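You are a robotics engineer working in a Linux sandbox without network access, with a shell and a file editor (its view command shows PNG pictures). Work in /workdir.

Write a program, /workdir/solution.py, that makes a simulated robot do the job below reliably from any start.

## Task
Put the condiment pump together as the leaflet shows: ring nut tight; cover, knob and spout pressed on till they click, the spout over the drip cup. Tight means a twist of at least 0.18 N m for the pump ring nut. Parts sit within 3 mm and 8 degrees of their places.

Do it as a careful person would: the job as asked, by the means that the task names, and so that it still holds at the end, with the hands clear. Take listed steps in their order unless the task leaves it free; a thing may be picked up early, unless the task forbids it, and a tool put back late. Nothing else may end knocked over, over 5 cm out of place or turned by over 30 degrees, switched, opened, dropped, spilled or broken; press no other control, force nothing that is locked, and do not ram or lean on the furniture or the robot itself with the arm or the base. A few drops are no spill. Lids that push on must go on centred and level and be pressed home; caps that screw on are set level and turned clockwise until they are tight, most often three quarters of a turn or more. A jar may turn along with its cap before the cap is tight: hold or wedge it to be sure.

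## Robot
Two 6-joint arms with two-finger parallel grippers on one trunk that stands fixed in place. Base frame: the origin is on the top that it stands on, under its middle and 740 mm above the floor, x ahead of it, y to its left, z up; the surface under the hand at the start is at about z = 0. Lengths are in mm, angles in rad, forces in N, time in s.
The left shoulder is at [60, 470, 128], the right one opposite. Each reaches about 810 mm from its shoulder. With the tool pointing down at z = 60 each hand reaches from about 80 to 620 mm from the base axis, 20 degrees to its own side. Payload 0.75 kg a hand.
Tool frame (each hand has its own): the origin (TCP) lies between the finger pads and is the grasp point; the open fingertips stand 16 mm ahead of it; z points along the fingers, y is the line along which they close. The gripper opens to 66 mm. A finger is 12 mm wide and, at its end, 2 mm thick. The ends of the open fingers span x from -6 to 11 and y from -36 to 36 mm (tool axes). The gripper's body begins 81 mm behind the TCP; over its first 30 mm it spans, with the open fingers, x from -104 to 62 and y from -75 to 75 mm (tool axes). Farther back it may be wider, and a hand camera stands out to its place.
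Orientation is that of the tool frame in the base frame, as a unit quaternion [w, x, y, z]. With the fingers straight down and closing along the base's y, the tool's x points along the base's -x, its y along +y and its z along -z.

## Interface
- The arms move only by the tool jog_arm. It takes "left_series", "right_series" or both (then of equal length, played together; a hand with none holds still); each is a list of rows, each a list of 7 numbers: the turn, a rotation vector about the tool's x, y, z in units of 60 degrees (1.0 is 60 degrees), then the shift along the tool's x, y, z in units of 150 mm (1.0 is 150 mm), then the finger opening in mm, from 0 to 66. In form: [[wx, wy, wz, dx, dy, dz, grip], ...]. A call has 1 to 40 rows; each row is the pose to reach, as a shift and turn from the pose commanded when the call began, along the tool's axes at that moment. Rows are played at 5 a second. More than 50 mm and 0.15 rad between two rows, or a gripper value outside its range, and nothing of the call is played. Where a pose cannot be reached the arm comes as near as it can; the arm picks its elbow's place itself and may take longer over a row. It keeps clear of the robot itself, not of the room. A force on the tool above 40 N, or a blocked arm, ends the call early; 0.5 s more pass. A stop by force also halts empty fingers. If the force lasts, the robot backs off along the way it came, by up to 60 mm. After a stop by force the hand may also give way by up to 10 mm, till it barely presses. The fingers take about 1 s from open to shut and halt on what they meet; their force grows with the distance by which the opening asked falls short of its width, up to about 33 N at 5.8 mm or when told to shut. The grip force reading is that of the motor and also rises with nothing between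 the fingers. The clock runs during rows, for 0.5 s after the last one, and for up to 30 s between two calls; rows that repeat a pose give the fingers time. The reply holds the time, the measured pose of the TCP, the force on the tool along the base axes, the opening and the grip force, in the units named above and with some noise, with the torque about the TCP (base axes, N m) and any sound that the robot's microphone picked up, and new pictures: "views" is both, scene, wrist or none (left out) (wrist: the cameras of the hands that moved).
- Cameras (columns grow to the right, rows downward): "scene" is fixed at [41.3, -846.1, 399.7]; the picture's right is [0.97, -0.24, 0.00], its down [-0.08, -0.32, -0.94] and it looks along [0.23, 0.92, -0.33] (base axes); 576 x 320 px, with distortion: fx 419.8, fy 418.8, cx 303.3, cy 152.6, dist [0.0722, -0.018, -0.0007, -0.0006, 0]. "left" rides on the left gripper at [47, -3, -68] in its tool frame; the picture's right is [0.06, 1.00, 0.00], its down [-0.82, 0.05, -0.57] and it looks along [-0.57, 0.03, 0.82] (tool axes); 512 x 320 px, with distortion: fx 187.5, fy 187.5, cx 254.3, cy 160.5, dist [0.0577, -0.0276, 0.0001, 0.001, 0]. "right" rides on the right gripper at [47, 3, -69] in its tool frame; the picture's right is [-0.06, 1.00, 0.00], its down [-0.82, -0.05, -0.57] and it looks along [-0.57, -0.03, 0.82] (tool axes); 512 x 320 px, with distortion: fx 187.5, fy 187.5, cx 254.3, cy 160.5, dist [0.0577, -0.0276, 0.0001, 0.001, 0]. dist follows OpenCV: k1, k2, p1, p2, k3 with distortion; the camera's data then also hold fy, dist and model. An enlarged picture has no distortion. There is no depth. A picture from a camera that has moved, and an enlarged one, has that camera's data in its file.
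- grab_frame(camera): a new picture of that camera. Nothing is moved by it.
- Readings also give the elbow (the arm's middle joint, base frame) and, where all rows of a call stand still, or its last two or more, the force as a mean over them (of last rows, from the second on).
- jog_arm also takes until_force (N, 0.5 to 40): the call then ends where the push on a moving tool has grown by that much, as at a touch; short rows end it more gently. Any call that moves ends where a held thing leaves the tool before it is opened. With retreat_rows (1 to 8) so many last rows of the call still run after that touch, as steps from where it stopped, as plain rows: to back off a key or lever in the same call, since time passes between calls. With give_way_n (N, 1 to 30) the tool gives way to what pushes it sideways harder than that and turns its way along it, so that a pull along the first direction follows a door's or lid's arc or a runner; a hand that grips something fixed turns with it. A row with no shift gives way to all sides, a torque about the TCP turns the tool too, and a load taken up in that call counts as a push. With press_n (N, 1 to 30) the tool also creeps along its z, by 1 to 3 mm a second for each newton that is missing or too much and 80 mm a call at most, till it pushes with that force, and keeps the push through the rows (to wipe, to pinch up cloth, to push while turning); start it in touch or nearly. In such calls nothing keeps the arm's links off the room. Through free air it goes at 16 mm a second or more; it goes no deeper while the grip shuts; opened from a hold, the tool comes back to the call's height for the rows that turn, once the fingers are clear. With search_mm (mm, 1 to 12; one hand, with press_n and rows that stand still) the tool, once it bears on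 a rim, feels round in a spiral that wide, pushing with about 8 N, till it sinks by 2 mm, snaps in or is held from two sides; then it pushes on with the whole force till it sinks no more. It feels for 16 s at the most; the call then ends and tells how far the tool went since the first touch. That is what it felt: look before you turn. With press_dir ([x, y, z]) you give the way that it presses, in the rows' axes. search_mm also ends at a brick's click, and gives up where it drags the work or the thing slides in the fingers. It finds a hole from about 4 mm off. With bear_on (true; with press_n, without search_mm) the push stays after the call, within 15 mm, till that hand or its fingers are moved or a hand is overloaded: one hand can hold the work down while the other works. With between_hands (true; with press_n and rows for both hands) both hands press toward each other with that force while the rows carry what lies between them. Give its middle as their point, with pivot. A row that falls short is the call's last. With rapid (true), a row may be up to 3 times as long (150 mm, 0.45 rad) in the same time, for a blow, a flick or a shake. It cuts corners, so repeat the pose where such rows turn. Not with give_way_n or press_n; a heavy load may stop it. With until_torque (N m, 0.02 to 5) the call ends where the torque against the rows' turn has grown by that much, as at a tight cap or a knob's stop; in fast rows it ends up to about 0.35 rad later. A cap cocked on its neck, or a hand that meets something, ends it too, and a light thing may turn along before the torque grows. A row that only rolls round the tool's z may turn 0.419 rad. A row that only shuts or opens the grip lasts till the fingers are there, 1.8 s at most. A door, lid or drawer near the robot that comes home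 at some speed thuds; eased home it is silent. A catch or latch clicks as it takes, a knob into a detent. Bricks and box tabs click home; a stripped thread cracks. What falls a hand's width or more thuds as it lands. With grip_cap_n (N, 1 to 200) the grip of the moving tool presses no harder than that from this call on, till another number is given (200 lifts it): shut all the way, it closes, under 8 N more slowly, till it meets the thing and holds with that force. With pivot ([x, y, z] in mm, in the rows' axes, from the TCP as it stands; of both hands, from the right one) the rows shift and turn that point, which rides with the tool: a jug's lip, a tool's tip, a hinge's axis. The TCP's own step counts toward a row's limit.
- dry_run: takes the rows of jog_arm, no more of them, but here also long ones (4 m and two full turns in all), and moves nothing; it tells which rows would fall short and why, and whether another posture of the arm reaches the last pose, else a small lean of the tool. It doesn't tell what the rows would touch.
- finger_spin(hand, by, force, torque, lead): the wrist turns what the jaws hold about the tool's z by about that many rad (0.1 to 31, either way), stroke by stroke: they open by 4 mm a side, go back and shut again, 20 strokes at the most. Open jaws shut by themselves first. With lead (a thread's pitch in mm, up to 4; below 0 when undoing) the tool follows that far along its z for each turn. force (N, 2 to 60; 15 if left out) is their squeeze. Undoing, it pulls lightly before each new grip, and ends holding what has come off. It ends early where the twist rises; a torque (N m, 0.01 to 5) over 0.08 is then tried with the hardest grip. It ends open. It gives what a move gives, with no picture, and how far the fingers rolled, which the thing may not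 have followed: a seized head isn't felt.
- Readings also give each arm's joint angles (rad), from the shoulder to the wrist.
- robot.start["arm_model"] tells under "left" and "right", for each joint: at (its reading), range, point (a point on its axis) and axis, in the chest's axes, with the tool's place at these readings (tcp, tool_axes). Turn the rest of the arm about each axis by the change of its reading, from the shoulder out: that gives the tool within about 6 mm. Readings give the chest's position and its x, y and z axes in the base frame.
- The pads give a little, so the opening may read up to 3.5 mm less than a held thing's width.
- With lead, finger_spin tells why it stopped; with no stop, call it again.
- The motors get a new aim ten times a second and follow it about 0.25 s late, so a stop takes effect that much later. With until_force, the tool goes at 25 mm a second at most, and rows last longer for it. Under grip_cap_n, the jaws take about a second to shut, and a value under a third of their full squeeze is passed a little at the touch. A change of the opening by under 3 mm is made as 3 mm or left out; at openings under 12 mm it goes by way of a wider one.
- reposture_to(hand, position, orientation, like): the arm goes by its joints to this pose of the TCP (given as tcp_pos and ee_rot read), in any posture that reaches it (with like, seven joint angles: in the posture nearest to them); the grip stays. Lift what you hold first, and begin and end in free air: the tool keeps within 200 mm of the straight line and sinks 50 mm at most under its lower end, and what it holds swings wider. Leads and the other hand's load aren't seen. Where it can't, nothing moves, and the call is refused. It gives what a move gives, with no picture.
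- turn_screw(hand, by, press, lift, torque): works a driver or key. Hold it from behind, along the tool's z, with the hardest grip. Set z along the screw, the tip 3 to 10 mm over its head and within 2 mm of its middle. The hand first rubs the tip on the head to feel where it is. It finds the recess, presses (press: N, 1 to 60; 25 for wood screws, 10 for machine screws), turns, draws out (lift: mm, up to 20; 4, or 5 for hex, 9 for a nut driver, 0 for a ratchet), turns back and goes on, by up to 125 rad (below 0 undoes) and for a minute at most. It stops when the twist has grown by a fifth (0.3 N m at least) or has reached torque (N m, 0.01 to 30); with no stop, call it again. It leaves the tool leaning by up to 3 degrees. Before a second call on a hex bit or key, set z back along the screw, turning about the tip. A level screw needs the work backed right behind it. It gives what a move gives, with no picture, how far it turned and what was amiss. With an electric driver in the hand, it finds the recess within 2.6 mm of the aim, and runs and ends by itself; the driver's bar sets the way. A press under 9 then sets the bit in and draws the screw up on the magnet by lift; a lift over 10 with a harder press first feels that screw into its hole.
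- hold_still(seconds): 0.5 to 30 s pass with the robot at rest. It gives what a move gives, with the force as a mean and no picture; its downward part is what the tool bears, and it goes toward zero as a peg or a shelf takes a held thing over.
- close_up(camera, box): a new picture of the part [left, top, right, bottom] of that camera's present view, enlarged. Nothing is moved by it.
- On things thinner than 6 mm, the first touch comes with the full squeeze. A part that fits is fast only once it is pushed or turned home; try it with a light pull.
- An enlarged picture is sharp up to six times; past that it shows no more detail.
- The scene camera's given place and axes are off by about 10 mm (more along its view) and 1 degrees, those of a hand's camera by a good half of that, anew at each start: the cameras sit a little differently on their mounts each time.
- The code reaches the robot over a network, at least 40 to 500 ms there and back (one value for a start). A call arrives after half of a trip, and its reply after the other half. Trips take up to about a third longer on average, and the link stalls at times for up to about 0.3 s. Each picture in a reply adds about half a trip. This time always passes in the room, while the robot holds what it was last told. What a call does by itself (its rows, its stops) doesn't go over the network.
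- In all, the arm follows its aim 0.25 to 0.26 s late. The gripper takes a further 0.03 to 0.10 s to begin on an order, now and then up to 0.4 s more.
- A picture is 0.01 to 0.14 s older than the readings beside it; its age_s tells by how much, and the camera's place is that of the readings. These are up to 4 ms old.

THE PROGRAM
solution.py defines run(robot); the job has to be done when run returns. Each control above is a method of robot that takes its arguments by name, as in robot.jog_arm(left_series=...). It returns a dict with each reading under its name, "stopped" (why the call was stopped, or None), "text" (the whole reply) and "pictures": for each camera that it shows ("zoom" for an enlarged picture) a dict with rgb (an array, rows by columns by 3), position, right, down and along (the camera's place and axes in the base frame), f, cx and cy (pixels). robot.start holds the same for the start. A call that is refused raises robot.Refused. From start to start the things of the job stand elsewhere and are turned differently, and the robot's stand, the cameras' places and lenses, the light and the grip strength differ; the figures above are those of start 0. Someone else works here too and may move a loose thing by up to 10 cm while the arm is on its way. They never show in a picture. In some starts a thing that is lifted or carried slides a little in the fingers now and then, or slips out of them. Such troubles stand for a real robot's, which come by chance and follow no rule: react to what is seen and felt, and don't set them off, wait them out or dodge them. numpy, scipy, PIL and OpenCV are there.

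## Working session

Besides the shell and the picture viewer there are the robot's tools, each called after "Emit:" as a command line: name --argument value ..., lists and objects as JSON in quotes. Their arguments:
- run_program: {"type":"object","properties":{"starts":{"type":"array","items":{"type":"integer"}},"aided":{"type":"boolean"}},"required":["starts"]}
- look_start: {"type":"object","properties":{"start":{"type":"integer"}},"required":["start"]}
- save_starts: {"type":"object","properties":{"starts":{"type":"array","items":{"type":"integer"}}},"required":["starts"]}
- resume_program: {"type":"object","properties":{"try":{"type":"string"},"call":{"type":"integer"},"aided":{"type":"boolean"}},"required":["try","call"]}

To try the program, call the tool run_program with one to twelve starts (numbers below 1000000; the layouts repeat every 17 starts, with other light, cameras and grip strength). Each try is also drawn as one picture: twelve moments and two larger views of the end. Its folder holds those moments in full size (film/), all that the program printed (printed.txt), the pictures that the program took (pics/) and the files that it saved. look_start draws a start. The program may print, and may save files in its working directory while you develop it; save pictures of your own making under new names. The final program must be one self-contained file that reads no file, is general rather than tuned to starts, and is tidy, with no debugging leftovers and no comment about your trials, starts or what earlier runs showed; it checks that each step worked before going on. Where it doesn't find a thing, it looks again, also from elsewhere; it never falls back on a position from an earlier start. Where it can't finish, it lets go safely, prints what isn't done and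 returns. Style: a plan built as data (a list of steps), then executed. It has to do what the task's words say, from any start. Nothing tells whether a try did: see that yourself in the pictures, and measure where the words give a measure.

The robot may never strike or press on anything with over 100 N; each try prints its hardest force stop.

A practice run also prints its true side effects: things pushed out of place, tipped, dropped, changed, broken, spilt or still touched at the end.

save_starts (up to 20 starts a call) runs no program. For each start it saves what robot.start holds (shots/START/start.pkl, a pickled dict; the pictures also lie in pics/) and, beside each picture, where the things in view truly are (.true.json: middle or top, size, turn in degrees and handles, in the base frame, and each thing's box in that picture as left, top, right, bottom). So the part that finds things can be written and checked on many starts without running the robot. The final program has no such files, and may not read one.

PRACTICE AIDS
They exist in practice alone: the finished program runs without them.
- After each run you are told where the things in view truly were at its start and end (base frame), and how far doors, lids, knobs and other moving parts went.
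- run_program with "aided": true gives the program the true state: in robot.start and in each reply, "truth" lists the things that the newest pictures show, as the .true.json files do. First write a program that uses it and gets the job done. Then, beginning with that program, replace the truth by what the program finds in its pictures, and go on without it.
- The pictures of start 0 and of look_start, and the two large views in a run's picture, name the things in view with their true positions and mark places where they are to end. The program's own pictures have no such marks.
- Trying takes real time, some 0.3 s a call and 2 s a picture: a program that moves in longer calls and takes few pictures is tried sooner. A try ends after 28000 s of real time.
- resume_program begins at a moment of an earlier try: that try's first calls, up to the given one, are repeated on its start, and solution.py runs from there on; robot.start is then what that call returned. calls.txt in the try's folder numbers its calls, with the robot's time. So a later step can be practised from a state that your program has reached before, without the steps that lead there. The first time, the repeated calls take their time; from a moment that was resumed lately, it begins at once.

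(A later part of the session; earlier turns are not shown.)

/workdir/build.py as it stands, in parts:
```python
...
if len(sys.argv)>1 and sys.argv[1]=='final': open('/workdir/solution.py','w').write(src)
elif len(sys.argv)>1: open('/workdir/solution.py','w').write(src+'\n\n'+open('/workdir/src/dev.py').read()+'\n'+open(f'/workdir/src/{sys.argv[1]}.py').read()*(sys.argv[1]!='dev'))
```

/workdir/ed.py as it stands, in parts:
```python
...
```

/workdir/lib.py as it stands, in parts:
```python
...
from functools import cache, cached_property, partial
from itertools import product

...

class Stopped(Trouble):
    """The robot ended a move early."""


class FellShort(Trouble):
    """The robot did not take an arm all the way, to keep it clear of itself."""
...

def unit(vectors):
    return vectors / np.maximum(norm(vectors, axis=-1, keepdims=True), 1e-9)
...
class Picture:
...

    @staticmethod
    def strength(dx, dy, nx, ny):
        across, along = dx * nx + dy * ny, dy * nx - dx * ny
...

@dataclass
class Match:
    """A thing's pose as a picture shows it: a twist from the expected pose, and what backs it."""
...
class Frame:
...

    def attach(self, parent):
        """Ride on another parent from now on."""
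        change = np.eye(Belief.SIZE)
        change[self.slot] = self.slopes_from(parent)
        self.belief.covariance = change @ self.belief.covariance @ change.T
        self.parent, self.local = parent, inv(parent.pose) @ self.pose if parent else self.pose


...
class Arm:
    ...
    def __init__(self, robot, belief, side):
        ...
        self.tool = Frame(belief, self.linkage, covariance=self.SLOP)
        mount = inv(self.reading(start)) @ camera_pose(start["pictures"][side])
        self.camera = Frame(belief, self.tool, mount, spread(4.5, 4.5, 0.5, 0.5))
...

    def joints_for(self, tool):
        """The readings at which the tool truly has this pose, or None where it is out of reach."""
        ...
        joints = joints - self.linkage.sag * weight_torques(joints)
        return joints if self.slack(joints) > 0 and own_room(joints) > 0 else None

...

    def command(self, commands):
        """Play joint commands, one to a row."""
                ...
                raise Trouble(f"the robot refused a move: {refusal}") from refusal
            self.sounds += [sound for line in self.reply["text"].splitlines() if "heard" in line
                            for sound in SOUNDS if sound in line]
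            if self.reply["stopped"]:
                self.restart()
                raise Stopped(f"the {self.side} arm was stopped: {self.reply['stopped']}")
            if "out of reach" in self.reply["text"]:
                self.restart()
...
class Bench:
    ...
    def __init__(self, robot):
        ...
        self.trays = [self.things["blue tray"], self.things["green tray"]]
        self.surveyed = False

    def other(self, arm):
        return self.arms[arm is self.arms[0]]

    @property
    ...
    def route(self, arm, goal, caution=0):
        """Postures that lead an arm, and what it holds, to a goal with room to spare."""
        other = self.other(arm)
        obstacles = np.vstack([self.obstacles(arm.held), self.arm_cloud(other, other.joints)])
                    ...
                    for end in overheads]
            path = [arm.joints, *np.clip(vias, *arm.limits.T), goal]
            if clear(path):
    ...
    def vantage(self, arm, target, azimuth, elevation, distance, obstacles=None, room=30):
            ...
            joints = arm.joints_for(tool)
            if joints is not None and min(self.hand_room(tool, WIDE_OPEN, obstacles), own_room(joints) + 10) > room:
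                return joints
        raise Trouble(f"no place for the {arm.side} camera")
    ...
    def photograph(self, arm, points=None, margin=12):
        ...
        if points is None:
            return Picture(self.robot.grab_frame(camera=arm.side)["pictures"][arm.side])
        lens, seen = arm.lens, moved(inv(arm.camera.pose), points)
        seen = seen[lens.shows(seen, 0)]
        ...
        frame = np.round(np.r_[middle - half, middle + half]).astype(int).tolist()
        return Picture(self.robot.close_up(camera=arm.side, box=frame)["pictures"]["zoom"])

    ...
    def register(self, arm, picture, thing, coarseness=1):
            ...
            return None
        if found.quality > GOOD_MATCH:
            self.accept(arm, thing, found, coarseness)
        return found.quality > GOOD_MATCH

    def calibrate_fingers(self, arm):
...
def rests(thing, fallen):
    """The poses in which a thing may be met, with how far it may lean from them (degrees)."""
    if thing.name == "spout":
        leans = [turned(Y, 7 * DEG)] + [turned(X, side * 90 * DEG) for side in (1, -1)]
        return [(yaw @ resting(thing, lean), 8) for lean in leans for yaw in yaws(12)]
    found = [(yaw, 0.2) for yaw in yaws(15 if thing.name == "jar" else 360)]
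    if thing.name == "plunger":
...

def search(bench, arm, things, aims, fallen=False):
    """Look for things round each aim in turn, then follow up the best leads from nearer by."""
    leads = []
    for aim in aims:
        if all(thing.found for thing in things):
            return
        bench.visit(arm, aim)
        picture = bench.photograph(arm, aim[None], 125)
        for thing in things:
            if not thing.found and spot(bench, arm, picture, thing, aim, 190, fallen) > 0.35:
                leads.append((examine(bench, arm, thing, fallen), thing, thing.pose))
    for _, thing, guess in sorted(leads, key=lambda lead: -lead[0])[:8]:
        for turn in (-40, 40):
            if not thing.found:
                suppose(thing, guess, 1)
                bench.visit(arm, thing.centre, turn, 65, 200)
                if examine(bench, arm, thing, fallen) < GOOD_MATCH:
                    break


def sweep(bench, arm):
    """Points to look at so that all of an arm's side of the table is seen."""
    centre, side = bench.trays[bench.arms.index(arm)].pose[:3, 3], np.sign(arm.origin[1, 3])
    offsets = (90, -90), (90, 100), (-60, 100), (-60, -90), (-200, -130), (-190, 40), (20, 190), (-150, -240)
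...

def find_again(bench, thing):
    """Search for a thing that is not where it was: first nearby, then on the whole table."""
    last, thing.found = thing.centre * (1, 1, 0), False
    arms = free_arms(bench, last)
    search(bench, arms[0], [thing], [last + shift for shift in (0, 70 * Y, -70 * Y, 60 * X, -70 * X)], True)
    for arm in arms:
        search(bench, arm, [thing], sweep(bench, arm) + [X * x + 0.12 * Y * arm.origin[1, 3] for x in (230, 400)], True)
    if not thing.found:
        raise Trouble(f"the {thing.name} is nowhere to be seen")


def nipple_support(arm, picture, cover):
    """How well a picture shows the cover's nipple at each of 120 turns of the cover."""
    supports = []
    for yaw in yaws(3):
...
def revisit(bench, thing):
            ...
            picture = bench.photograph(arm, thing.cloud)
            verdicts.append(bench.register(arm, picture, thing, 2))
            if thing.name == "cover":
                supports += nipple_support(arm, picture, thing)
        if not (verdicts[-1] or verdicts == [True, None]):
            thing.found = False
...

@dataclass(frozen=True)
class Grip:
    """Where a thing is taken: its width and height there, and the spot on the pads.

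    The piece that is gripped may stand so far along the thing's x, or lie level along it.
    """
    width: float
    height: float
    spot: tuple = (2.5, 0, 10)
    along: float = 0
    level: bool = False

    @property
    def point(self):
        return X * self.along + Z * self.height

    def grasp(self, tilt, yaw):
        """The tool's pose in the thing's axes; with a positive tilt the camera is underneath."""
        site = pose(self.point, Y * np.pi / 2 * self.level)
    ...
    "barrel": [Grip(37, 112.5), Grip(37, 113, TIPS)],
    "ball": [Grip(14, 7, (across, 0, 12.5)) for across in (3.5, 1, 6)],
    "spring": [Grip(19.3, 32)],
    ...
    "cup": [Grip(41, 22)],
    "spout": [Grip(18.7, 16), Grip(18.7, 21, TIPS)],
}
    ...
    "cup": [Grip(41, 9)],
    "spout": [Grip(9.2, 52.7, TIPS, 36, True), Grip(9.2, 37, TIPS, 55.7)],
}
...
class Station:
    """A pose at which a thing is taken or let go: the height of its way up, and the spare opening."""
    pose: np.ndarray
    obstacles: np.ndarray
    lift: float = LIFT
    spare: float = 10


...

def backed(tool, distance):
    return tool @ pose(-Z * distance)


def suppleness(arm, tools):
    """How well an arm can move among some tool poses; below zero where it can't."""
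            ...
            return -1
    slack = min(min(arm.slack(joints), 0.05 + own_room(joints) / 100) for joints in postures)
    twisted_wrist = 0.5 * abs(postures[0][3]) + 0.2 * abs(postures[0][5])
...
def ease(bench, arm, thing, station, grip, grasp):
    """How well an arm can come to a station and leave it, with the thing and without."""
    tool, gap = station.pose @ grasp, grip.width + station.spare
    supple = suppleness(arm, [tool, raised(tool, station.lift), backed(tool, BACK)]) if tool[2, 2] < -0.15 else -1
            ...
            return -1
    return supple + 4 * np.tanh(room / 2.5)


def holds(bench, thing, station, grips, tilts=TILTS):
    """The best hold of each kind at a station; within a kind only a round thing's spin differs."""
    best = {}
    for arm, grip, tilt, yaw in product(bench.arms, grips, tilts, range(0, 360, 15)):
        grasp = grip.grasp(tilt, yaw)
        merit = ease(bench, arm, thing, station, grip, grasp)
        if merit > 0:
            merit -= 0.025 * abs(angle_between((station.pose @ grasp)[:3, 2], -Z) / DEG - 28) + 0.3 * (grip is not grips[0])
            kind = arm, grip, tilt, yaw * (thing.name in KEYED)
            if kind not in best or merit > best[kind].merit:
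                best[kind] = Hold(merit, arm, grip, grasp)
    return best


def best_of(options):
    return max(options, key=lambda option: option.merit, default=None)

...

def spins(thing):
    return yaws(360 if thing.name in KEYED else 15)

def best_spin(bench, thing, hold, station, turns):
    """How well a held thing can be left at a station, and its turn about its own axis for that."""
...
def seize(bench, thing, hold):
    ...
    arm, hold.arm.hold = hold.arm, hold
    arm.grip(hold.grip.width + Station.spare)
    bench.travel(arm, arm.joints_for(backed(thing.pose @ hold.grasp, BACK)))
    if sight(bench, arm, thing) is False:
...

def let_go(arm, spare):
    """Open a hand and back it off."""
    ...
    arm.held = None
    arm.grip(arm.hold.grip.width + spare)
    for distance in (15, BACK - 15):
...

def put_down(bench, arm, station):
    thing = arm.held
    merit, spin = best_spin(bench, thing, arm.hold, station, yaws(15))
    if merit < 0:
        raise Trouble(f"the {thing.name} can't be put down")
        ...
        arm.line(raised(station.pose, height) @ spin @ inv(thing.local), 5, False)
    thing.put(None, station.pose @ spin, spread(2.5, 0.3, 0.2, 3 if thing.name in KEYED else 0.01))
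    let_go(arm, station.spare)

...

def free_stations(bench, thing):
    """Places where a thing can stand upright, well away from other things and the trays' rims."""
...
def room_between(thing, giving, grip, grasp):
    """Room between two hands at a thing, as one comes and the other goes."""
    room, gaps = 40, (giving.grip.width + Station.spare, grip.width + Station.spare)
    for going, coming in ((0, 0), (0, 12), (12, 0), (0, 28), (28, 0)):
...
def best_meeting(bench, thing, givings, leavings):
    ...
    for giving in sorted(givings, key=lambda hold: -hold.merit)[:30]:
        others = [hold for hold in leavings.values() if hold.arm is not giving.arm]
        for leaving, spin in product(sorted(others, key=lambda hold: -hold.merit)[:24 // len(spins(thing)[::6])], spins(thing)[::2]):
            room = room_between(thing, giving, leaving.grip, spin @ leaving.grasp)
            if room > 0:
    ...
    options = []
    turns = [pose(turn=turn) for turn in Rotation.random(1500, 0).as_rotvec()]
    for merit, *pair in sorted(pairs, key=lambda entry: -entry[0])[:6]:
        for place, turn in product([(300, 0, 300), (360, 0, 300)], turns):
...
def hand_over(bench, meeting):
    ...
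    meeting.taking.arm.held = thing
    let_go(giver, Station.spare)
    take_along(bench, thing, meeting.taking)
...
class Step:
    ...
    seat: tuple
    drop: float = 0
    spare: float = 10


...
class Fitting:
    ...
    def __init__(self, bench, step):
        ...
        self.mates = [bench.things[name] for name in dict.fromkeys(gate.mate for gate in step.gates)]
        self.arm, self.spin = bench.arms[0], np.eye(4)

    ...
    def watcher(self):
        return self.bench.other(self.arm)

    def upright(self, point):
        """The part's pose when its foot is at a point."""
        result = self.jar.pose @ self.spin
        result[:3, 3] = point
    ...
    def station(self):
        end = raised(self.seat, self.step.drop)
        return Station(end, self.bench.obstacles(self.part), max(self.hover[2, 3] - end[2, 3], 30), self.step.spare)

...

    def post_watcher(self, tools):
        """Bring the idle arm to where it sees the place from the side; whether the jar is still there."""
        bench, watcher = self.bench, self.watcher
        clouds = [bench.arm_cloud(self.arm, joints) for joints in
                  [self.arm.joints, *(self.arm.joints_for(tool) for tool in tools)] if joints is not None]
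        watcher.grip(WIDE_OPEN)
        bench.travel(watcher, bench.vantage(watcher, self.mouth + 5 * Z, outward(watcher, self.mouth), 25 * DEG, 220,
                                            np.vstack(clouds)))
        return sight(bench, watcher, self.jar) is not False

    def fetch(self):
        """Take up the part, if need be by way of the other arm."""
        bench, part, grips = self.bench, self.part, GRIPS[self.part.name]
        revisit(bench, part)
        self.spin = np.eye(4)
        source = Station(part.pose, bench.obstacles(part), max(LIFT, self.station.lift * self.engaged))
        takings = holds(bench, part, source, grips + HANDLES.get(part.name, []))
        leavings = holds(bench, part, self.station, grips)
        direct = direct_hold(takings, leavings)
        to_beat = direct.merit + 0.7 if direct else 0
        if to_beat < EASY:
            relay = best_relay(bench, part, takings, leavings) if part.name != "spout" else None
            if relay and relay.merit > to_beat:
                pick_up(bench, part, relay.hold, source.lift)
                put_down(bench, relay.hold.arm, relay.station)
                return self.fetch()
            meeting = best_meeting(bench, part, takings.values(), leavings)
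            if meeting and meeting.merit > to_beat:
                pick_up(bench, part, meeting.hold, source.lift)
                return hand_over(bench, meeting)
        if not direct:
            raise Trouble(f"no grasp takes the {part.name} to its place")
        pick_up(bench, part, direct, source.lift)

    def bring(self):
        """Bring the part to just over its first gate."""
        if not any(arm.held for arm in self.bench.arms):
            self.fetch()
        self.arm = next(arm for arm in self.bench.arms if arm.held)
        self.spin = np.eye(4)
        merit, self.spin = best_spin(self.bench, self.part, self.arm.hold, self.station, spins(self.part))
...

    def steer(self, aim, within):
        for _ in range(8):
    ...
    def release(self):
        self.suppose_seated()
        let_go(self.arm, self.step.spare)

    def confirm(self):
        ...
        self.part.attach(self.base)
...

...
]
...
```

View /workdir/v/a.png

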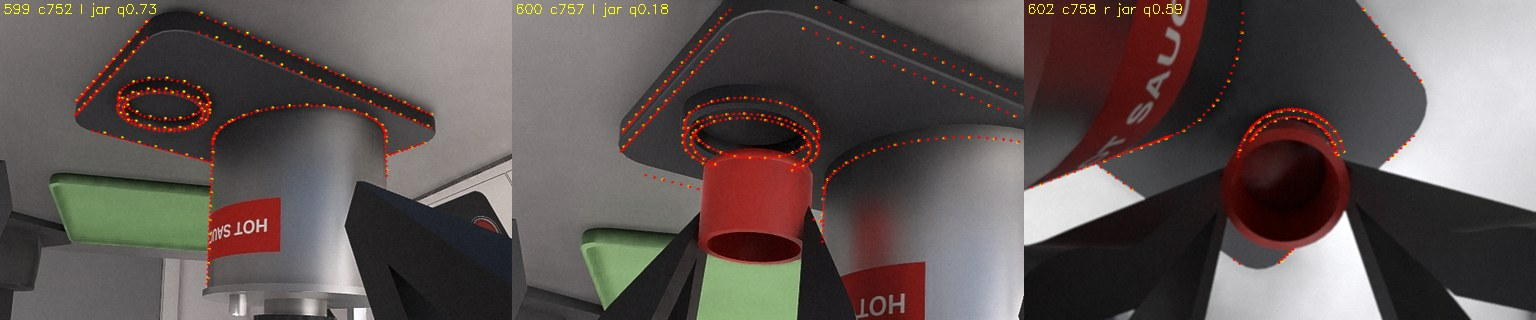

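```bash
cd /workdir && cat runs/036_start9/pics/$(ls runs/036_start9/pics | grep json | tail -1) | tr -d ' \n' | cut -c1-500; echo; python - <<'E'
from ed import *
# ---- p3
sub('p3','''    def attach(self, parent):
        """Ride on another parent from now on."""
        change = np.eye(Belief.SIZE)
        change[self.slot] = self.slopes_from(parent)
        self.belief.covariance = change @ self.belief.covariance @ change.T
        self.parent, self.local = parent, inv(parent.pose) @ self.pose if parent else self.pose
''','''    def attach(self, parent, axes=np.eye(4)):
        """Ride on another parent from now on, if need be with other axes on the same body."""
        change = np.eye(Belief.SIZE)
        change[self.slot] = adjoint(inv(axes)) @ self.slopes_from(parent)
        self.belief.covariance = change @ self.belief.covariance @ change.T
        self.parent, self.local = parent, inv(parent.pose) @ self.pose @ axes
''')
between('p3','        mount = inv(self.reading(start))','    def joints_for','''        self.mount = inv(self.reading(start)) @ camera_pose(start["pictures"][side])
        self.camera = Frame(belief, self.tool, self.mount, spread(4.5, 4.5, 0.5, 0.5))
        self.lens = Picture(start["pictures"][side])
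        self.friction = Friction()
        self.limits = LIMITS.copy()
        self.limits[0] = np.sort(np.array([-INWARD, LIMITS[0, 1]]) * np.sign(self.origin[1, 3]))
        self.other, self.held, self.hold, self.opening, self.sounds = None, None, None, WIDE_OPEN, []
        self.read(start)
        self.restart()

    def restart(self):
        """Take it that the robot's command is the measured pose, as at the start and after a stop."""
        self.commanded, self.wrench = self.joints + DROOP * self.linkage.load, np.zeros(6)
        self.friction.forget_bias()

    @property
    def joints(self):
        return self.linkage.joints

    def reading(self, reply):
        result = pose(reply[self.side + "_tcp_pos"])
        result[:3, :3] = Rotation.from_quat(np.roll(reply[self.side + "_ee_rot"], -1)).as_matrix()
        return result

    def feel(self, reading):
        """Take in the tool's pose as the motors read it; even an arm at rest creeps."""
        joints = solve_joints(inv(self.origin) @ reading)
        kept = 0.985 * np.exp(-norm(joints - self.joints) / 0.5)
        self.linkage.set_joints(joints)
        self.tool.local = twisted(kept * twist_of(self.tool.local))
        self.tool.belief.reset(self.tool.slot, self.SLOP, kept)

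    def read(self, reply):
        self.feel(self.reading(reply))
        self.gap, self.reply = reply[self.side + "_finger_gap"], reply

''')
sub('p3','''self.slack(joints) > 0 and own_room(joints) > 0 else''','''self.slack(joints) > 0 and own_room(joints) > -25 else''')
sub('p3','''    @staticmethod
    def slopes(joints, sides):''','''    def forget_bias(self):
        self.estimates[:, 0] = 0
        self.covariances[:, 0, 0] += 0.006 ** 2

    @staticmethod
    def slopes(joints, sides):''')
between('p3','    def command(self, commands):','            self.sounds +=','''    def series(self, commands):
        """Joint commands as the argument of a call that plays them."""
        start, *poses = [link_poses(joints - DROOP * weight_torques(joints))[-1] for joints in [self.commanded, *commands]]
        twists = [twist_of(inv(start) @ later) for later in poses]
        return {self.side + "_series": [[*(twist[3:] / (60 * DEG)).tolist(), *(twist[:3] / 150).tolist(), self.opening]
                                        for twist in twists]}

    def may_reach(self, tool):
        """Whether the robot lets the hand come to a pose, with a little to spare; near its foot it is asked."""
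        postures = [self.joints_for(tool)]
        if own_room(postures[0]) > 15:
            return True
        nearer = pose(3 * unit((self.origin - tool)[:3, 3] * (1, 1, 0))) @ tool
        postures = [self.joints_for(each) for each in (backed(nearer, 45), nearer, raised(nearer, 40))]
        if any(joints is None for joints in postures):
            return False
        above = np.r_[postures[0][0], -1.4, 1.6, postures[0][3:]]
        path = [*steps_along(self.joints, above, 0.3, 6), above, *postures]
        return "short" not in self.robot.dry_run(**self.series(path))["text"]

    def command(self, commands):
        """Play joint commands, one to a row."""
        for first in range(0, len(commands), 22):
            batch = commands[first:first + 22]
            try:
                reply = self.robot.jog_arm(**self.series(batch))
            except self.robot.Refused as refusal:
                raise Trouble(f"the robot refused a move: {refusal}") from refusal
            self.commanded = batch[-1]
            self.read(reply)
            self.other.read(reply)
''')
sub('p3','''            self.sounds += [sound for line in self.reply["text"].splitlines() if "heard" in line
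                            for sound in SOUNDS if sound in line]
            if self.reply["stopped"]:
                self.restart()
                raise Stopped(f"the {self.side} arm was stopped: {self.reply['stopped']}")
            if "out of reach" in self.reply["text"]:''','''            self.sounds += [sound for line in reply["text"].splitlines() if "heard" in line
                            for sound in SOUNDS if sound in line]
            if reply["stopped"]:
                self.restart()
                raise Trouble(f"the {self.side} arm was stopped: {reply['stopped']}")
            if "out of reach" in reply["text"]:''')
sub('p3','''        postures = [self.joints_for(tool)]
        if own_room(postures[0]) > 15:''','''        if own_room(self.joints_for(tool)) > 15:''')
# ---- p1
sub('p1','''class Stopped(Trouble):
    """The robot ended a move early."""


''','')
sub('p1','''def unit(vectors):''','''def backed(tool, distance):
    return tool @ pose(-Z * distance)


def unit(vectors):''')
sub('p6','''def backed(tool, distance):
    return tool @ pose(-Z * distance)


''','')
# ---- p4
sub('p4','''        self.surveyed = False

    def other(self, arm):
        return self.arms[arm is self.arms[0]]
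''','''        self.arms[0].other, self.arms[1].other = self.arms[::-1]
        self.surveyed, self.tried = False, []
''')
sub('p4','other = self.other(arm)','other = arm.other',0)
sub('p7','self.bench.other(self.arm)','self.arm.other')
sub('p4','*np.clip(vias, *arm.limits.T), goal]','*np.clip(vias, *(arm.limits + (0.1, -0.1)).T), goal]')
sub('p4','''            if joints is not None and min(self.hand_room(tool, WIDE_OPEN, obstacles), own_room(joints) + 10) > room:
''','''            if joints is None or arm.slack(joints) < 0.06:
                continue
            if min(self.hand_room(tool, WIDE_OPEN, obstacles), own_room(joints) + 10) > room:
''')
sub('p4','''            return Picture(self.robot.grab_frame(camera=arm.side)["pictures"][arm.side])
''','''            return arm.picture(self.robot.grab_frame(camera=arm.side)["pictures"][arm.side])
''')
sub('p4','''return Picture(self.robot.close_up(''','''return arm.picture(self.robot.close_up(''')
sub('p3','''    def joints_for(self, tool):''','''    def picture(self, data):
        self.feel(camera_pose(data) @ inv(self.mount))
        return Picture(data)

    def joints_for(self, tool):''')
sub('p4','''        if found.quality > GOOD_MATCH:
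            self.accept(arm, thing, found, coarseness)
        return found.quality > GOOD_MATCH
''','''        if found.quality < GOOD_MATCH:
            return False
        self.accept(arm, thing, found, coarseness)
        return True
''')
E
grep -n "attach(" src/p*.py | cut -c1-140
```

```text
{"position":[158.7,-481.7,192.2],"right":[-0.56,0.8284,0.0104],"down":[0.6262,0.4151,0.6599],"along":[0.5424,0.376,-0.7513],"f":561.0,"cx":238.2,"cy":317.6,"age_s":0.033}

src/p3_belief.py:71:    def attach(self, parent, axes=np.eye(4)):
src/p6_grasp.py:184:    thing.attach(hold.arm.tool)
src/p6_grasp.py:316:    thing.attach(meeting.taking.arm.tool)
src/p7_fit.py:192:        self.part.attach(self.base)
src/p8_finish.py:100:        nut.attach(arm.tool)
```

```bash
cd /workdir && python - <<'E'
from ed import *
# ---- p5
between('p5','    if thing.name == "spout":\n        leans','    found = [(yaw, 0.2)','''    if thing.name == "spout":
        leans = [turned(Y, 7 * DEG)] + [turned(X, angle * DEG) for angle in (85, -85, 100, -100)]
        return [(yaw @ resting(thing, lean), 6) for lean in leans for yaw in yaws(12)]
''')
between('p5','def search(bench','def sweep','''def search(bench, arm, things, aims, fallen=False):
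    """Look for things round each aim in turn, then follow up the best leads from nearer by."""
    leads = []
    for aim in aims:
        if all(thing.found for thing in things):
            return
        with suppress(Trouble):
            bench.visit(arm, aim)
            picture = bench.photograph(arm, aim[None], 125)
            for thing in things:
                if not thing.found and spot(bench, arm, picture, thing, aim, 190, fallen) > 0.35:
                    leads.append((examine(bench, arm, thing, fallen), thing, thing.pose))
    for _, thing, guess in sorted(leads, key=lambda lead: -lead[0])[:8]:
        for turn in (-40, 40):
            if not thing.found:
                suppose(thing, guess, 1)
                with suppress(Trouble):
                    bench.visit(arm, thing.centre, turn, 65, 200)
                    if examine(bench, arm, thing, fallen) < GOOD_MATCH:
                        break


''')
between('p5','def find_again','def nipple_support','''def find_again(bench, thing):
    """Search for a thing that is not where it was: first nearby, then on the whole table."""
    last, thing.found = thing.centre * (1, 1, 0), False
    arms = free_arms(bench, last)
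    if last.any():
        search(bench, arms[0], [thing], [last + shift for shift in (0, 70 * Y, -70 * Y, 60 * X, -70 * X)], True)
    for arm in arms:
        search(bench, arm, [thing], sweep(bench, arm) + [X * x + 0.12 * Y * arm.origin[1, 3] for x in (230, 400)], True)
    if not thing.found:
        thing.put(None, pose(last - thing.middle), EXACT)
        raise Trouble(f"the {thing.name} is nowhere to be seen")


''')
sub('p5','''    if last.any():
        search(bench, arms[0], [thing], [last + shift for shift in (0, 70 * Y, -70 * Y, 60 * X, -70 * X)], True)
''','''    search(bench, arms[0], [thing], [last + shift for shift in (0, 70 * Y, -70 * Y, 60 * X, -70 * X)], True)
''')
sub('p5','''            verdicts.append(bench.register(arm, picture, thing, 2))
''','''            verdicts.append(bench.register(arm, picture, thing, 2))
            if thing.name == "ball":
                bench.register(arm, picture, min(bench.trays, key=lambda tray: norm(tray.centre - thing.centre)), 4)
''')
sub('p5','''        if not thing.found:
            find_again(bench, thing)
    bench.surveyed''','''        if not thing.found:
            with suppress(Trouble):
                find_again(bench, thing)
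    bench.surveyed''')
# ---- p6
between('p6','@dataclass(frozen=True)\nclass Grip','    @property\n    def point','''@dataclass(frozen=True)
class Grip:
    """Where a thing is taken: its width and height there, the spot on the pads and the spare opening.

    The piece that is gripped may stand so far along the thing's x, or lie level along it.
    """
    width: float
    height: float
    spot: tuple = (2.5, 0, 10)
    spare: float = 10
    along: float = 0
    level: bool = False

    @property
    def opening(self):
        return self.width + self.spare

''')
sub('p6','''    "ball": [Grip(14, 7, (across, 0, 12.5)) for across in (3.5, 1, 6)],''','''    "ball": [Grip(14, 7, spot, 8) for spot in (TIPS, (1, 0, 13.5), (6, 0, 13.5))],''')
sub('p6','''[Grip(18.7, 16), Grip(18.7, 21, TIPS)]''','''[Grip(18.7, 16, spare=7), Grip(18.7, 21, TIPS, 7)]''')
sub('p6','''[Grip(9.2, 52.7, TIPS, 36, True), Grip(9.2, 37, TIPS, 55.7)]''','''[Grip(9.2, 52.7, TIPS, along=36, level=True), Grip(9.2, 37, TIPS, along=55.7)]''')
sub('p6','''"""A pose at which a thing is taken or let go: the height of its way up, and the spare opening."""''','''"""A pose at which a thing is taken or let go, and the height of its way up."""''')
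sub('p6','''    lift: float = LIFT
    spare: float = 10
''','''    lift: float = LIFT
''')
sub('p6','0.05 + own_room(joints) / 100','0.15 + own_room(joints) / 180')
sub('p6','station.pose @ grasp, grip.width + station.spare','station.pose @ grasp, grip.opening')
sub('p6','''    return supple + 4 * np.tanh(room / 2.5)
''','''    lean = abs(angle_between(tool[:3, 2], -Z) / DEG - 28)
    tried = sum(norm((tool - earlier) * (40, 40, 40, 1)) < 20 for earlier in bench.tried)
    return max(supple + 4 * np.tanh(room / 2.5) - 0.025 * lean - 1.5 * tried, 0.1)
''')
between('p6','def holds(','def best_of','''def holds(bench, thing, station, grips, tilts=TILTS):
    """The best hold of each kind at a station; within a kind only a round thing's spin differs."""
    options, best = [], {}
    for arm, grip, tilt, yaw in product(bench.arms, grips, tilts, range(0, 360, 15)):
        grasp = grip.grasp(tilt, yaw)
        merit = ease(bench, arm, thing, station, grip, grasp)
        if merit > 0:
            kind = arm, grip, tilt * (thing.name != "ball"), yaw * (thing.name in KEYED)
            options.append((Hold(merit - 0.3 * (grip is not grips[0]), arm, grip, grasp), kind))
    for hold, kind in sorted(options, key=lambda option: -option[0].merit):
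        if kind not in best and hold.arm.may_reach(station.pose @ hold.grasp):
            best[kind] = hold
    return best


''')
between('p6','def spins(','def best_spin','''def random_turns(count):
    return [pose(turn=turn) for turn in Rotation.random(count, 0).as_rotvec()]


def spins(thing):
    """Turns of a thing that leave it as it was."""
    if thing.name == "ball":
        return [pose(thing.middle) @ turn @ pose(-thing.middle) for turn in random_turns(1500)]
    return yaws(360 if thing.name in KEYED else 15)


''')
sub('p6','arm.grip(hold.grip.width + Station.spare)\n    bench.travel(arm, arm.joints_for(backed(thing.pose @ hold.grasp, BACK)))','bench.tried.append(thing.pose @ hold.grasp)\n    arm.grip(hold.grip.opening)\n    bench.travel(arm, arm.joints_for(backed(thing.pose @ hold.grasp, BACK)))')
sub('p6','def let_go(arm, spare):','def let_go(arm):')
sub('p6','arm.grip(arm.hold.grip.width + spare)','arm.grip(arm.hold.grip.opening)')
sub('p6','let_go(arm, station.spare)','let_go(arm)')
sub('p6','let_go(giver, Station.spare)','let_go(giver)')
sub('p6','(giving.grip.width + Station.spare, grip.width + Station.spare)','(giving.grip.opening, grip.opening)')
sub('p6','''    turns = [pose(turn=turn) for turn in Rotation.random(1500, 0).as_rotvec()]
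''','''    turns = random_turns(1500)
''')
sub('p6','''        others = [hold for hold in leavings.values() if hold.arm is not giving.arm]
        for leaving, spin in product(sorted(others, key=lambda hold: -hold.merit)[:24 // len(spins(thing)[::6])], spins(thing)[::2]):
''','''        others = sorted((hold for hold in leavings.values() if hold.arm is not giving.arm), key=lambda hold: -hold.merit)
        for leaving, spin in islice(product(others, yaws(360 if thing.name in KEYED else 30)), 72):
''')
sub('p1','from itertools import product','from itertools import islice, product')
between('p6','def free_stations','@dataclass\nclass Relay','''def free_stations(bench, thing, rest=np.eye(4)):
    """Places where a thing can rest, well away from other things, the trays' rims and the arms' feet."""
    obstacles = bench.obstacles(thing)
    places = ground_grid((320, 0), 400, 25)
    places = places[(places[:, 0] > 150) & (places[:, 0] < bench.far_edge - 30)]
    places[:, 2] = bench.floor(places)
    room = cKDTree(obstacles[:, :2]).query(places[:, :2])[0] - norm(moved(rest, thing.surface)[:, :2], axis=1).max()
    from_feet = np.min([norm((places - arm.origin[:3, 3])[:, :2], axis=1) for arm in bench.arms], axis=0)
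    return [Station(pose(place) @ rest, obstacles) for place in places[(room > 15) & (from_feet > 220)]]


def set_aside(bench, arm):
    """Put what a hand holds on a free place near its tray: upright, but the spout on its side."""
    thing, tray = arm.held, bench.trays[bench.arms.index(arm)]
    turns = [turned(X, side * 100 * DEG) for side in (1, -1)] if thing.name == "spout" else [np.eye(4)]
    stations = [station for turn in turns for station in free_stations(bench, thing, resting(thing, turn))]
    for station in sorted(stations, key=lambda station: miss(station.pose, tray.pose)[0]):
        if best_spin(bench, thing, arm.hold, station, upright_turns(thing, station))[0] > 4:
            return put_down(bench, arm, station)
    raise Trouble(f"there is no place for the {thing.name}")


''')
sub('p6','''def put_down(bench, arm, station):
    thing = arm.held
    merit, spin = best_spin(bench, thing, arm.hold, station, yaws(15))
''','''def upright_turns(thing, station):
    """Turns of a thing about the vertical through its middle, in its own axes."""
    pivot = inv(station.pose) @ pose(moved(station.pose, thing.middle * (1, 1, station.pose[2, 2] < 0.9)))
    return [pivot @ yaw @ inv(pivot) for yaw in yaws(15)]


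def put_down(bench, arm, station):
    thing = arm.held
    merit, spin = best_spin(bench, thing, arm.hold, station, upright_turns(thing, station))
''')
sub('p6','''    thing.put(None, station.pose @ spin, spread(2.5, 0.3, 0.2, 3 if thing.name in KEYED else 0.01))
''','''    suppose(thing, station.pose @ spin, 6 if thing.name == "spout" else 0.2)
''')
# ---- p7
sub('p7','''    drop: float = 0
    spare: float = 10
''','''    drop: float = 0
''')
sub('p7','self.arm, self.spin = bench.arms[0], np.eye(4)','self.arm = bench.arms[0]')
sub('p7','result = self.jar.pose @ self.spin','result = self.jar.pose.copy()')
sub('p7',', 30), self.step.spare)',', 30))')
between('p7','    def post_watcher','    def steer','''    def post_watcher(self, tools):
        """Bring the idle arm to where it sees the place from the side."""
        bench, watcher = self.bench, self.watcher
        clouds = [bench.arm_cloud(self.arm, joints) for joints in
                  [self.arm.joints, *(self.arm.joints_for(tool) for tool in tools)] if joints is not None]
        watcher.grip(WIDE_OPEN)
        bench.travel(watcher, bench.vantage(watcher, self.mouth + 5 * Z, outward(watcher, self.mouth), 25 * DEG, 220,
                                            np.vstack(clouds)))
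        self.check_jar()

    def check_jar(self):
        """See that the jar is where it was, or nearly; else find it anew."""
        for drift in (0.3, 4):
            self.jar.loosen(spread(drift, 0.1 * drift, 0.02 * drift, drift))
            if sight(self.bench, self.watcher, self.jar) is not False:
                return
        self.bench.park(self.arm)
        revisit(self.bench, self.jar)
        raise Trouble("the jar has moved")

    def fetch(self):
        """Take up the part, if need be by way of the other arm."""
        bench, part, grips = self.bench, self.part, GRIPS[self.part.name]
        revisit(bench, part)
        source = Station(part.pose, bench.obstacles(part), max(LIFT, self.station.lift * self.engaged))
        takings = holds(bench, part, source, grips + HANDLES.get(part.name, []))
        leavings = holds(bench, part, self.station, grips)
        direct = direct_hold(takings, leavings)
        to_beat = direct.merit + 0.7 if direct else 0
        if to_beat < EASY and not any(hold.arm is direct.arm for hold in [direct] if direct and part.name == "ball"):
            relay = best_relay(bench, part, takings, leavings) if part.name != "spout" else None
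            if relay and relay.merit > to_beat:
                pick_up(bench, part, relay.hold, source.lift)
                put_down(bench, relay.hold.arm, relay.station)
                return self.fetch()
            meeting = best_meeting(bench, part, takings.values(), leavings)
            if meeting and meeting.merit > to_beat:
                pick_up(bench, part, meeting.hold, source.lift)
                return hand_over(bench, meeting)
        if not direct:
            raise Trouble(f"no grasp takes the {part.name} to its place")
        pick_up(bench, part, direct, source.lift)

    def align(self):
        """Choose how the held part is to be turned on its seat; if there is no way, pass it on or put it down."""
        bench, part = self.bench, self.part
        self.arm = next(arm for arm in bench.arms if arm.held)
        merit, spin = best_spin(bench, part, self.arm.hold, self.station, spins(part))
        if merit > 0:
            return part.attach(self.arm.tool, inv(spin))
        leavings = holds(bench, part, self.station, GRIPS[part.name])
        meeting = best_meeting(bench, part, [replace(self.arm.hold, grasp=inv(part.local))], leavings)
        if meeting:
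            hand_over(bench, meeting)
        else:
            set_aside(bench, self.arm)
        raise Trouble(f"the {part.name} had to be taken anew")

    def bring(self):
        """Bring the part to just over its first gate."""
        if not any(arm.held for arm in self.bench.arms):
            self.fetch()
        self.align()
        self.post_watcher([self.tool_for(self.station.pose), self.tool_for(self.hover)])
        self.bench.travel(self.arm, self.arm.joints_for(self.tool_for(self.hover)))
        self.check_jar()
        self.keep_sight(3)
        self.move(raised(self.hover, -HOVER / 2))
        self.keep_sight(0.5)

''')
sub('p7','''        if to_beat < EASY and not any(hold.arm is direct.arm for hold in [direct] if direct and part.name == "ball"):
''','''        if to_beat < min(EASY, best_of(takings.values()).merit):
''')
sub('p7','''        direct = direct_hold(takings, leavings)
''','''        if not takings:
            raise Trouble(f"no hand can get at the {part.name}")
        direct = direct_hold(takings, leavings)
''')
sub('p7','let_go(self.arm, self.step.spare)','let_go(self.arm)')
sub('p7','let_go(arm, self.step.spare)','let_go(arm)')
sub('p7','''        if max(aside, abs(above)) > 2.3 or turn > 6 * DEG:
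''','''        if self.part.name not in KEYED:
            turn = angle_between(self.part.pose[:3, 2], self.seat[:3, 2])
        if max(aside, abs(above)) > 2.3 or turn > 6 * DEG:
''')
# ---- p8
sub('p8','grip, station = GRIPS[nut.name][0], Station(pose(nut.pose[:3, 3]), bench.obstacles(nut), 12, 13)','grip, station = replace(GRIPS[nut.name][0], spare=13), Station(pose(nut.pose[:3, 3]), bench.obstacles(nut), 12)')
sub('p8','Hold(worst - 0.1 * tilt,','Hold(worst - 0.125 * tilt,')
sub('p8','''    if not fit.post_watcher([pose(nut.pose[:3, 3]) @ grasp for grasp in grasps[::3]]):
        revisit(bench, fit.jar)
        raise Trouble("the jar has moved")
''','''    fit.post_watcher([pose(nut.pose[:3, 3]) @ grasp for grasp in grasps[::3]])
''')
sub('p8','''12 * Z) @ grasps[0]))
''','''12 * Z) @ grasps[0]))
    fit.check_jar()
''')
sub('p8','hold.grip.width + 13','hold.grip.opening',0)
sub('p8','let_go(arm, 13)','let_go(arm)')
sub('p8',', spare=6),','),')
sub('/workdir/src/dev.py',"wrap(Arm,'grip'","wrap(Arm,'may_reach',lambda r,arm,tool: own_room(arm.joints_for(tool))<=15 and note('ASK',r,float(own_room(arm.joints_for(tool)))))\nwrap(Arm,'grip'")
E
cat > src/x9.py <<'E'
@guarded
def run(robot):
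    b,tag=load(robot)
    if b is None:
        b=Bench(robot); survey(b); save(b,'survey'); tag='survey'
    try:
        fit=Fitting(b,PLAN[2]); cov=b.things['cover']; bar=b.things['barrel']
        old=[(t.parent,t.local) for t in(cov,bar)]
        for _ in range(4):
            try:
                revisit(b,fit.part)
                takings=holds(b,fit.part,Station(fit.part.pose,b.obstacles(fit.part)),GRIPS['ball']); h=best_of(takings.values())
                note('TAKINGS',off_truth(fit.part),[(round(t.merit,1),k[1].spot) for k,t in takings.items()])
                if not h: raise Trouble('none')
                pick_up(b,fit.part,h); note('HELD',off_truth(fit.part)); break
            except Trouble as e:
                note('SAY',e); fit.recover()
    except Trouble as e: print('FAILED',e)
E
python build.py x9; cat tp.py | head -30; cat tp2.py
```

```text
"""offline planner test from truth"""
from on import *
from lay import layout
class R:
    def __init__(s,k): s.start=pickle.load(open(f'/workdir/shots/{k}/start.pkl','rb'))
def setup(k,side=1):
    b=Bench(R(k)); T=layout(k); b.surveyed=True
    for n,t in T.items():
        th=b.things[n]; yaw=(t['yaw']+(90 if 'tray' in n else -90))*DEG; Tm=turned(Z,yaw)
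        mid=np.r_[th.middle[:2],0] if n in('jar','spout') else np.zeros(3)
        Tm[:3,3]=np.r_[t['centre'][:2],max(0,t['foot_top_z'][0]) if n!='ball' else t['centre'][2]-7]-Tm[:3,:3]@mid
        if n=='spout':
            if t['tilt']>30: Tm=pose(np.r_[t['centre'][:2],max(0,t['foot_top_z'][0])],Z*yaw)@resting(th,turned(X,side*np.pi/2))
            else: Tm=Tm@turned(Y,7*DEG); Tm[2,3]=5
        th.put(None,Tm,EXACT); th.found=True
    return b,T
def show(w): return f'{w.arm.side[0]}{w.merit:.0f}/{angle_between(w.grasp[:3,2],-Z)/DEG*-np.sign(w.grasp[2,0]):.0f}' if w else 'NONE'
def mount(b,step):
    f=Fitting(b,step); f.part.put(None,f.seat,EXACT); f.part.found=True
if __name__=='__main__':
  for k in map(int,sys.argv[1:]):
    b,T=setup(k); s=f'{k:2d}'; t=time.time()
    for step in PLAN:
        f=Fitting(b,step); th=f.part
        if th.found:
            s+=f' {th.name[:3]}:'+show(best_way(b,th,Station(th.pose,LIFT,b.obstacles(th)),f.station))
        mount(b,step)
        if step.part=='nut':
            try: a,g=swing(b,th); s+=f'[{a.side[0]}{angle_between(g[0][:3,2],-Z)/DEG:.0f}]'
            except Trouble: s+='[NOSWING]'
from tp import *
def sh(h): return f'{h.arm.side[0]}{h.merit:.1f}' if h else 'NONE'
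for k in map(int,sys.argv[1:]):
  for side in (1,-1):
    b,T=setup(k,side); s=f'{k:2d}'; t=time.time(); lying='spout' in T and T['spout']['tilt']>30
    if side<0 and not lying: continue
    for step in PLAN:
        f=Fitting(b,step); th=f.part
        if th.found and step.action is not screw_tight and (side>0 or th.name=='spout'):
            tk=holds(b,th,Station(th.pose,b.obstacles(th)),GRIPS[th.name]+HANDLES.get(th.name,[])); lv=holds(b,th,f.station,GRIPS[th.name])
            d=direct_hold(tk,lv); s+=f' {th.name[:3]}:'+sh(d)
            if not d or d.merit+.7<EASY:
                t1=time.time()
                if th.name!='spout':
                    r=best_relay(b,th,tk,lv); s+=f'(relay {r and (round(r.merit,1),r.station.pose[:2,3].tolist())}'
                else:
                    m=best_meeting(b,th,tk.values(),lv); s+=f'(meet {m and (round(m.merit,1),sh(m.hold),sh(m.taking))}'
                s+=f' {time.time()-t1:.0f}s)'
        mount(b,step)
    print(s.replace('np.float64',''),round(time.time()-t),flush=True)
```

Emit:
run_program --starts '[17,14,34]' --aided true

```text
start 17: the program ran to its end; ended at 307 s after 173 calls; force stops 0; side effects: none; picture: runs/038_start17/film.png
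truly, at the start (base frame, mm): pump jar middle [285.0, 31.0, 56.0], turned -115.0 degrees; pump barrel middle [390.0, 241.0, 62.0], turned -124.0 degrees; pump spring middle [372.0, 428.0, 32.0], turned 151.0 degrees; pump plunger middle [382.0, -220.0, 49.0], turned 90.0 degrees; portion collar middle [315.0, -286.0, 12.0], turned 153.0 degrees; drip cup middle [414.0, -305.0, 19.0], turned 70.0 degrees; pump cover middle [249.0, 284.0, 20.0], turned -107.0 degrees; pump ring nut middle [204.0, -225.0, 17.0], turned 57.0 degrees; pump knob middle [237.0, -356.0, 18.0], turned -2.0 degrees; pump spout middle [344.0, -369.0, 30.0], turned -110.0 degrees; condiment pump leaflet middle [597.0, 10.0, 133.0], turned -90.0 degrees; green drying tray middle [327.0, -295.0, 8.0], turned -90.0 degrees; blue drying tray middle [327.0, 315.0, 15.0], turned -90.0 degrees
truly, at the end (base frame, mm): pump jar middle [285.0, 31.0, 56.0], turned -115.0 degrees; pump barrel middle [390.0, 241.0, 62.0], turned -124.0 degrees; valve ball middle [146.0, 372.0, 7.0], turned 72.0 degrees; pump spring middle [372.0, 428.0, 32.0], turned 151.0 degrees; pump plunger middle [382.0, -220.0, 49.0], turned 90.0 degrees; portion collar middle [315.0, -286.0, 12.0], turned 153.0 degrees; drip cup middle [414.0, -305.0, 19.0], turned 70.0 degrees; pump cover middle [249.0, 284.0, 20.0], turned -107.0 degrees; pump ring nut middle [204.0, -225.0, 17.0], turned 57.0 degrees; pump knob middle [237.0, -356.0, 18.0], turned -2.0 degrees; pump spout middle [344.0, -369.0, 30.0], turned -110.0 degrees; blue drying tray middle [327.0, 315.0, 15.0], turned -90.0 degrees; green drying tray middle [327.0, -295.0, 8.0], turned -90.0 degrees
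end 173 161

start 14: the program ran to its end; ended at 313 s after 157 calls; force stops 0; side effects: pump ball is still touched; picture: runs/038_start14/film.png
truly, at the start (base frame, mm): pump jar middle [317.0, -2.0, 56.0], turned -111.0 degrees; pump barrel middle [392.0, 266.0, 62.0], turned 96.0 degrees; valve ball middle [135.0, 360.0, 7.0], turned 4.0 degrees; pump spring middle [446.0, 432.0, 32.0], turned 149.0 degrees; pump plunger middle [382.0, -220.0, 49.0], turned 90.0 degrees; portion collar middle [467.0, -234.0, 12.0], turned -4.0 degrees; drip cup middle [452.0, -376.0, 19.0], turned -95.0 degrees; pump cover middle [272.0, 265.0, 20.0], turned -55.0 degrees; pump ring nut middle [237.0, -220.0, 17.0], turned -90.0 degrees; pump knob middle [179.0, -324.0, 18.0], turned 131.0 degrees; pump spout middle [344.0, -369.0, 30.0], turned -110.0 degrees; green drying tray middle [327.0, -295.0, 8.0], turned -90.0 degrees; condiment pump leaflet middle [597.0, 10.0, 133.0], turned -90.0 degrees; blue drying tray middle [327.0, 315.0, 15.0], turned -90.0 degrees
truly, at the end (base frame, mm): pump jar middle [317.0, -2.0, 56.0], turned -111.0 degrees; pump barrel middle [392.0, 266.0, 62.0], turned 96.0 degrees; valve ball middle [135.0, 358.0, 61.0], turned 4.0 degrees; pump spring middle [446.0, 432.0, 32.0], turned 149.0 degrees; pump plunger middle [382.0, -220.0, 49.0], turned 90.0 degrees; portion collar middle [467.0, -234.0, 12.0], turned -4.0 degrees; drip cup middle [452.0, -376.0, 19.0], turned -95.0 degrees; pump cover middle [272.0, 265.0, 20.0], turned -55.0 degrees; pump ring nut middle [237.0, -220.0, 17.0], turned -90.0 degrees; pump knob middle [179.0, -324.0, 18.0], turned 131.0 degrees; pump spout middle [344.0, -369.0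, 30.0], turned -110.0 degrees; blue drying tray middle [327.0, 315.0, 15.0], turned -90.0 degrees; green drying tray middle [327.0, -295.0, 8.0], turned -90.0 degrees
end 157 155

start 34: the program ran to its end; ended at 339 s after 187 calls; force stops 0; side effects: none; picture: runs/038_start34/film.png
truly, at the start (base frame, mm): pump jar middle [285.0, 31.0, 56.0], turned -115.0 degrees; pump barrel middle [390.0, 241.0, 62.0], turned -124.0 degrees; pump spring middle [372.0, 428.0, 32.0], turned 150.0 degrees; pump plunger middle [382.0, -220.0, 49.0], turned 90.0 degrees; portion collar middle [315.0, -286.0, 12.0], turned 153.0 degrees; drip cup middle [414.0, -305.0, 19.0], turned 70.0 degrees; pump cover middle [249.0, 284.0, 20.0], turned -107.0 degrees; pump ring nut middle [204.0, -225.0, 17.0], turned 57.0 degrees; pump knob middle [237.0, -356.0, 18.0], turned -2.0 degrees; pump spout middle [344.0, -369.0, 30.0], turned -110.0 degrees; condiment pump leaflet middle [597.0, 10.0, 133.0], turned -90.0 degrees; blue drying tray middle [327.0, 315.0, 15.0], turned -90.0 degrees; green drying tray middle [327.0, -295.0, 8.0], turned -90.0 degrees
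truly, at the end (base frame, mm): pump jar middle [285.0, 31.0, 56.0], turned -115.0 degrees; pump barrel middle [390.0, 241.0, 62.0], turned -124.0 degrees; valve ball middle [146.0, 372.0, 7.0], turned 72.0 degrees; pump spring middle [372.0, 428.0, 32.0], turned 150.0 degrees; pump plunger middle [382.0, -220.0, 49.0], turned 90.0 degrees; portion collar middle [315.0, -286.0, 12.0], turned 153.0 degrees; drip cup middle [414.0, -305.0, 19.0], turned 70.0 degrees; pump cover middle [249.0, 284.0, 20.0], turned -107.0 degrees; pump ring nut middle [204.0, -225.0, 17.0], turned 57.0 degrees; pump knob middle [237.0, -356.0, 18.0], turned -2.0 degrees; pump spout middle [344.0, -369.0, 30.0], turned -110.0 degrees; blue drying tray middle [327.0, 315.0, 15.0], turned -90.0 degrees; green drying tray middle [327.0, -295.0, 8.0], turned -90.0 degrees
end 187 168
```

```bash
cd /workdir; for r in runs/038*; do echo == $r; grep -E "INHAND|PLAN|SAY|WHERE|RECOVER|SOUND|STOPTEXT|TAKINGS|HELD|Error|FOUND (ball|spout)" $r/log.txt | sed 's/  */ /g' | cut -c1-230; grep ASK $r/log.txt | awk '{printf "%s%.0f ", substr($3,1,1),$4}'; echo; done
```

```text
== runs/038_start14
[139] TAKINGS est-truth [-0.32 0.75 -0.06] truth [135.0, 360.0, 7.0] tilt 0 yaw 4.0 est tilt 0.0 yaw 90.0 age 0 [(np.float64(7.9), (1, 0, 13.5)), (np.float64(7.5), (6, 0, 13.5)), (np.float64(7.4), (3.5, 0, 12.5))]
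[157] INHAND ball left tilt 29.31 merit 7.94 spot [ 0.77 -0.02 14.41] turn [ 0. -0.02 0.21] gap 12.20
[157] HELD est-truth [ 0.16 0.37 -0.24] truth [135.0, 358.0, 61.0] tilt 1 yaw 4.0 est tilt 0.7 yaw 90.2 age 0
T15 T12 
== runs/038_start17
[142] TAKINGS est-truth [-9.02 2.16 -0.05] truth [146.0, 372.0, 7.0] tilt 0 yaw 72.0 est tilt 0.0 yaw 90.0 age 0 []
[142] SAY none
[152] TAKINGS est-truth [-9.22 2.06 -0.06] truth [146.0, 372.0, 7.0] tilt 0 yaw 72.0 est tilt 0.0 yaw 90.0 age 0 []
[152] SAY none
[163] TAKINGS est-truth [-9.23 2.03 -0.07] truth [146.0, 372.0, 7.0] tilt 0 yaw 72.0 est tilt 0.0 yaw 90.0 age 0 []
[163] SAY none
[173] TAKINGS est-truth [-9.28 1.95 -0.07] truth [146.0, 372.0, 7.0] tilt 0 yaw 72.0 est tilt 0.0 yaw 90.0 age 0 []
[173] SAY none
F-12 F-19 F-7 F-17 F-19 F-19 F-7 F-12 F-17 F-19 F-20 F-19 F-7 F-17 F-12 F-19 F-13 F-19 F-19 F-7 F-18 F-12 F-13 F-19 F-20 
== runs/038_start34
[145] TAKINGS est-truth [-7.59 -0.14 -0.19] truth [146.0, 372.0, 7.0] tilt 0 yaw 72.0 est tilt 0.0 yaw 90.0 age 0 []
[145] SAY none
[159] TAKINGS est-truth [-7.61 -0.31 -0.17] truth [146.0, 372.0, 7.0] tilt 0 yaw 72.0 est tilt 0.0 yaw 90.0 age 0 []
[159] SAY none
[173] TAKINGS est-truth [-7.6 -0.36 -0.15] truth [146.0, 372.0, 7.0] tilt 0 yaw 72.0 est tilt 0.0 yaw 90.0 age 0 []
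[173] SAY none
[187] TAKINGS est-truth [-7.62 -0.41 -0.12] truth [146.0, 372.0, 7.0] tilt 0 yaw 72.0 est tilt 0.0 yaw 90.0 age 0 []
[187] SAY none
F-17 F-18 F-5 F-14 F-10 F-16 F-1 F-11 F-17 F-18 F-6 F-18 F-11 F-14 F-16 F-1 F-12 F-18 F-16 F-18 F-6 F-11 F-18 F-14 F-16 F-1 F-12 F-18 F-16 F-6 F-18 F-11 F-18 F-14 F-16 F-1 F-12 F-18 F-16 
```

```bash
cd /workdir && echo "038_start17 survey" > resume.txt && grep SAVED runs/038_start17/log.txt && cat > src/x8.py <<'E'
@guarded
def run(robot):
    import re
    b,tag=load(robot); arm=b.arms[0]; ball=b.things['ball']; revisit(b,ball); out=[]
    arm.grip(22); save(b,'probe')
    u=unit((arm.origin-ball.pose)[:3,3]*(1,1,0)); az=heading(-u); obs=b.obstacles(ball)
    for h in (7,10):
      for tilt in range(-50,-5,5):
        row=''
        for dy in range(-60,61,10):
            tool=pose(ball.pose[:3,3])@Grip(14,h,(1,0,13.5)).grasp(tilt,az/DEG+dy)
            qs=[solve_joints(inv(arm.shoulder.pose)@pose(u*s)@tool)-arm.linkage.offsets for s in range(-50,25,3)]
            qs=[q-arm.linkage.sag*weight_torques(q) for q in qs]
            above=np.r_[qs[0][0],-1.4,1.6,qs[0][3:]]; path=[*steps_along(arm.joints,above,0.3,6),above]
            t=robot.dry_run(**arm.series(path+qs))['text']; m=re.search(r'row (\d+)',t)
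            k=int(m[1])-len(path)-2 if m else 25
            row+=f'{-50+3*k:4d}/{b.hand_room(tool,22,obs):<4.0f}'
        note(h,tilt,row)
E
python build.py x8
```

```text
[131] SAVED survey 131
```

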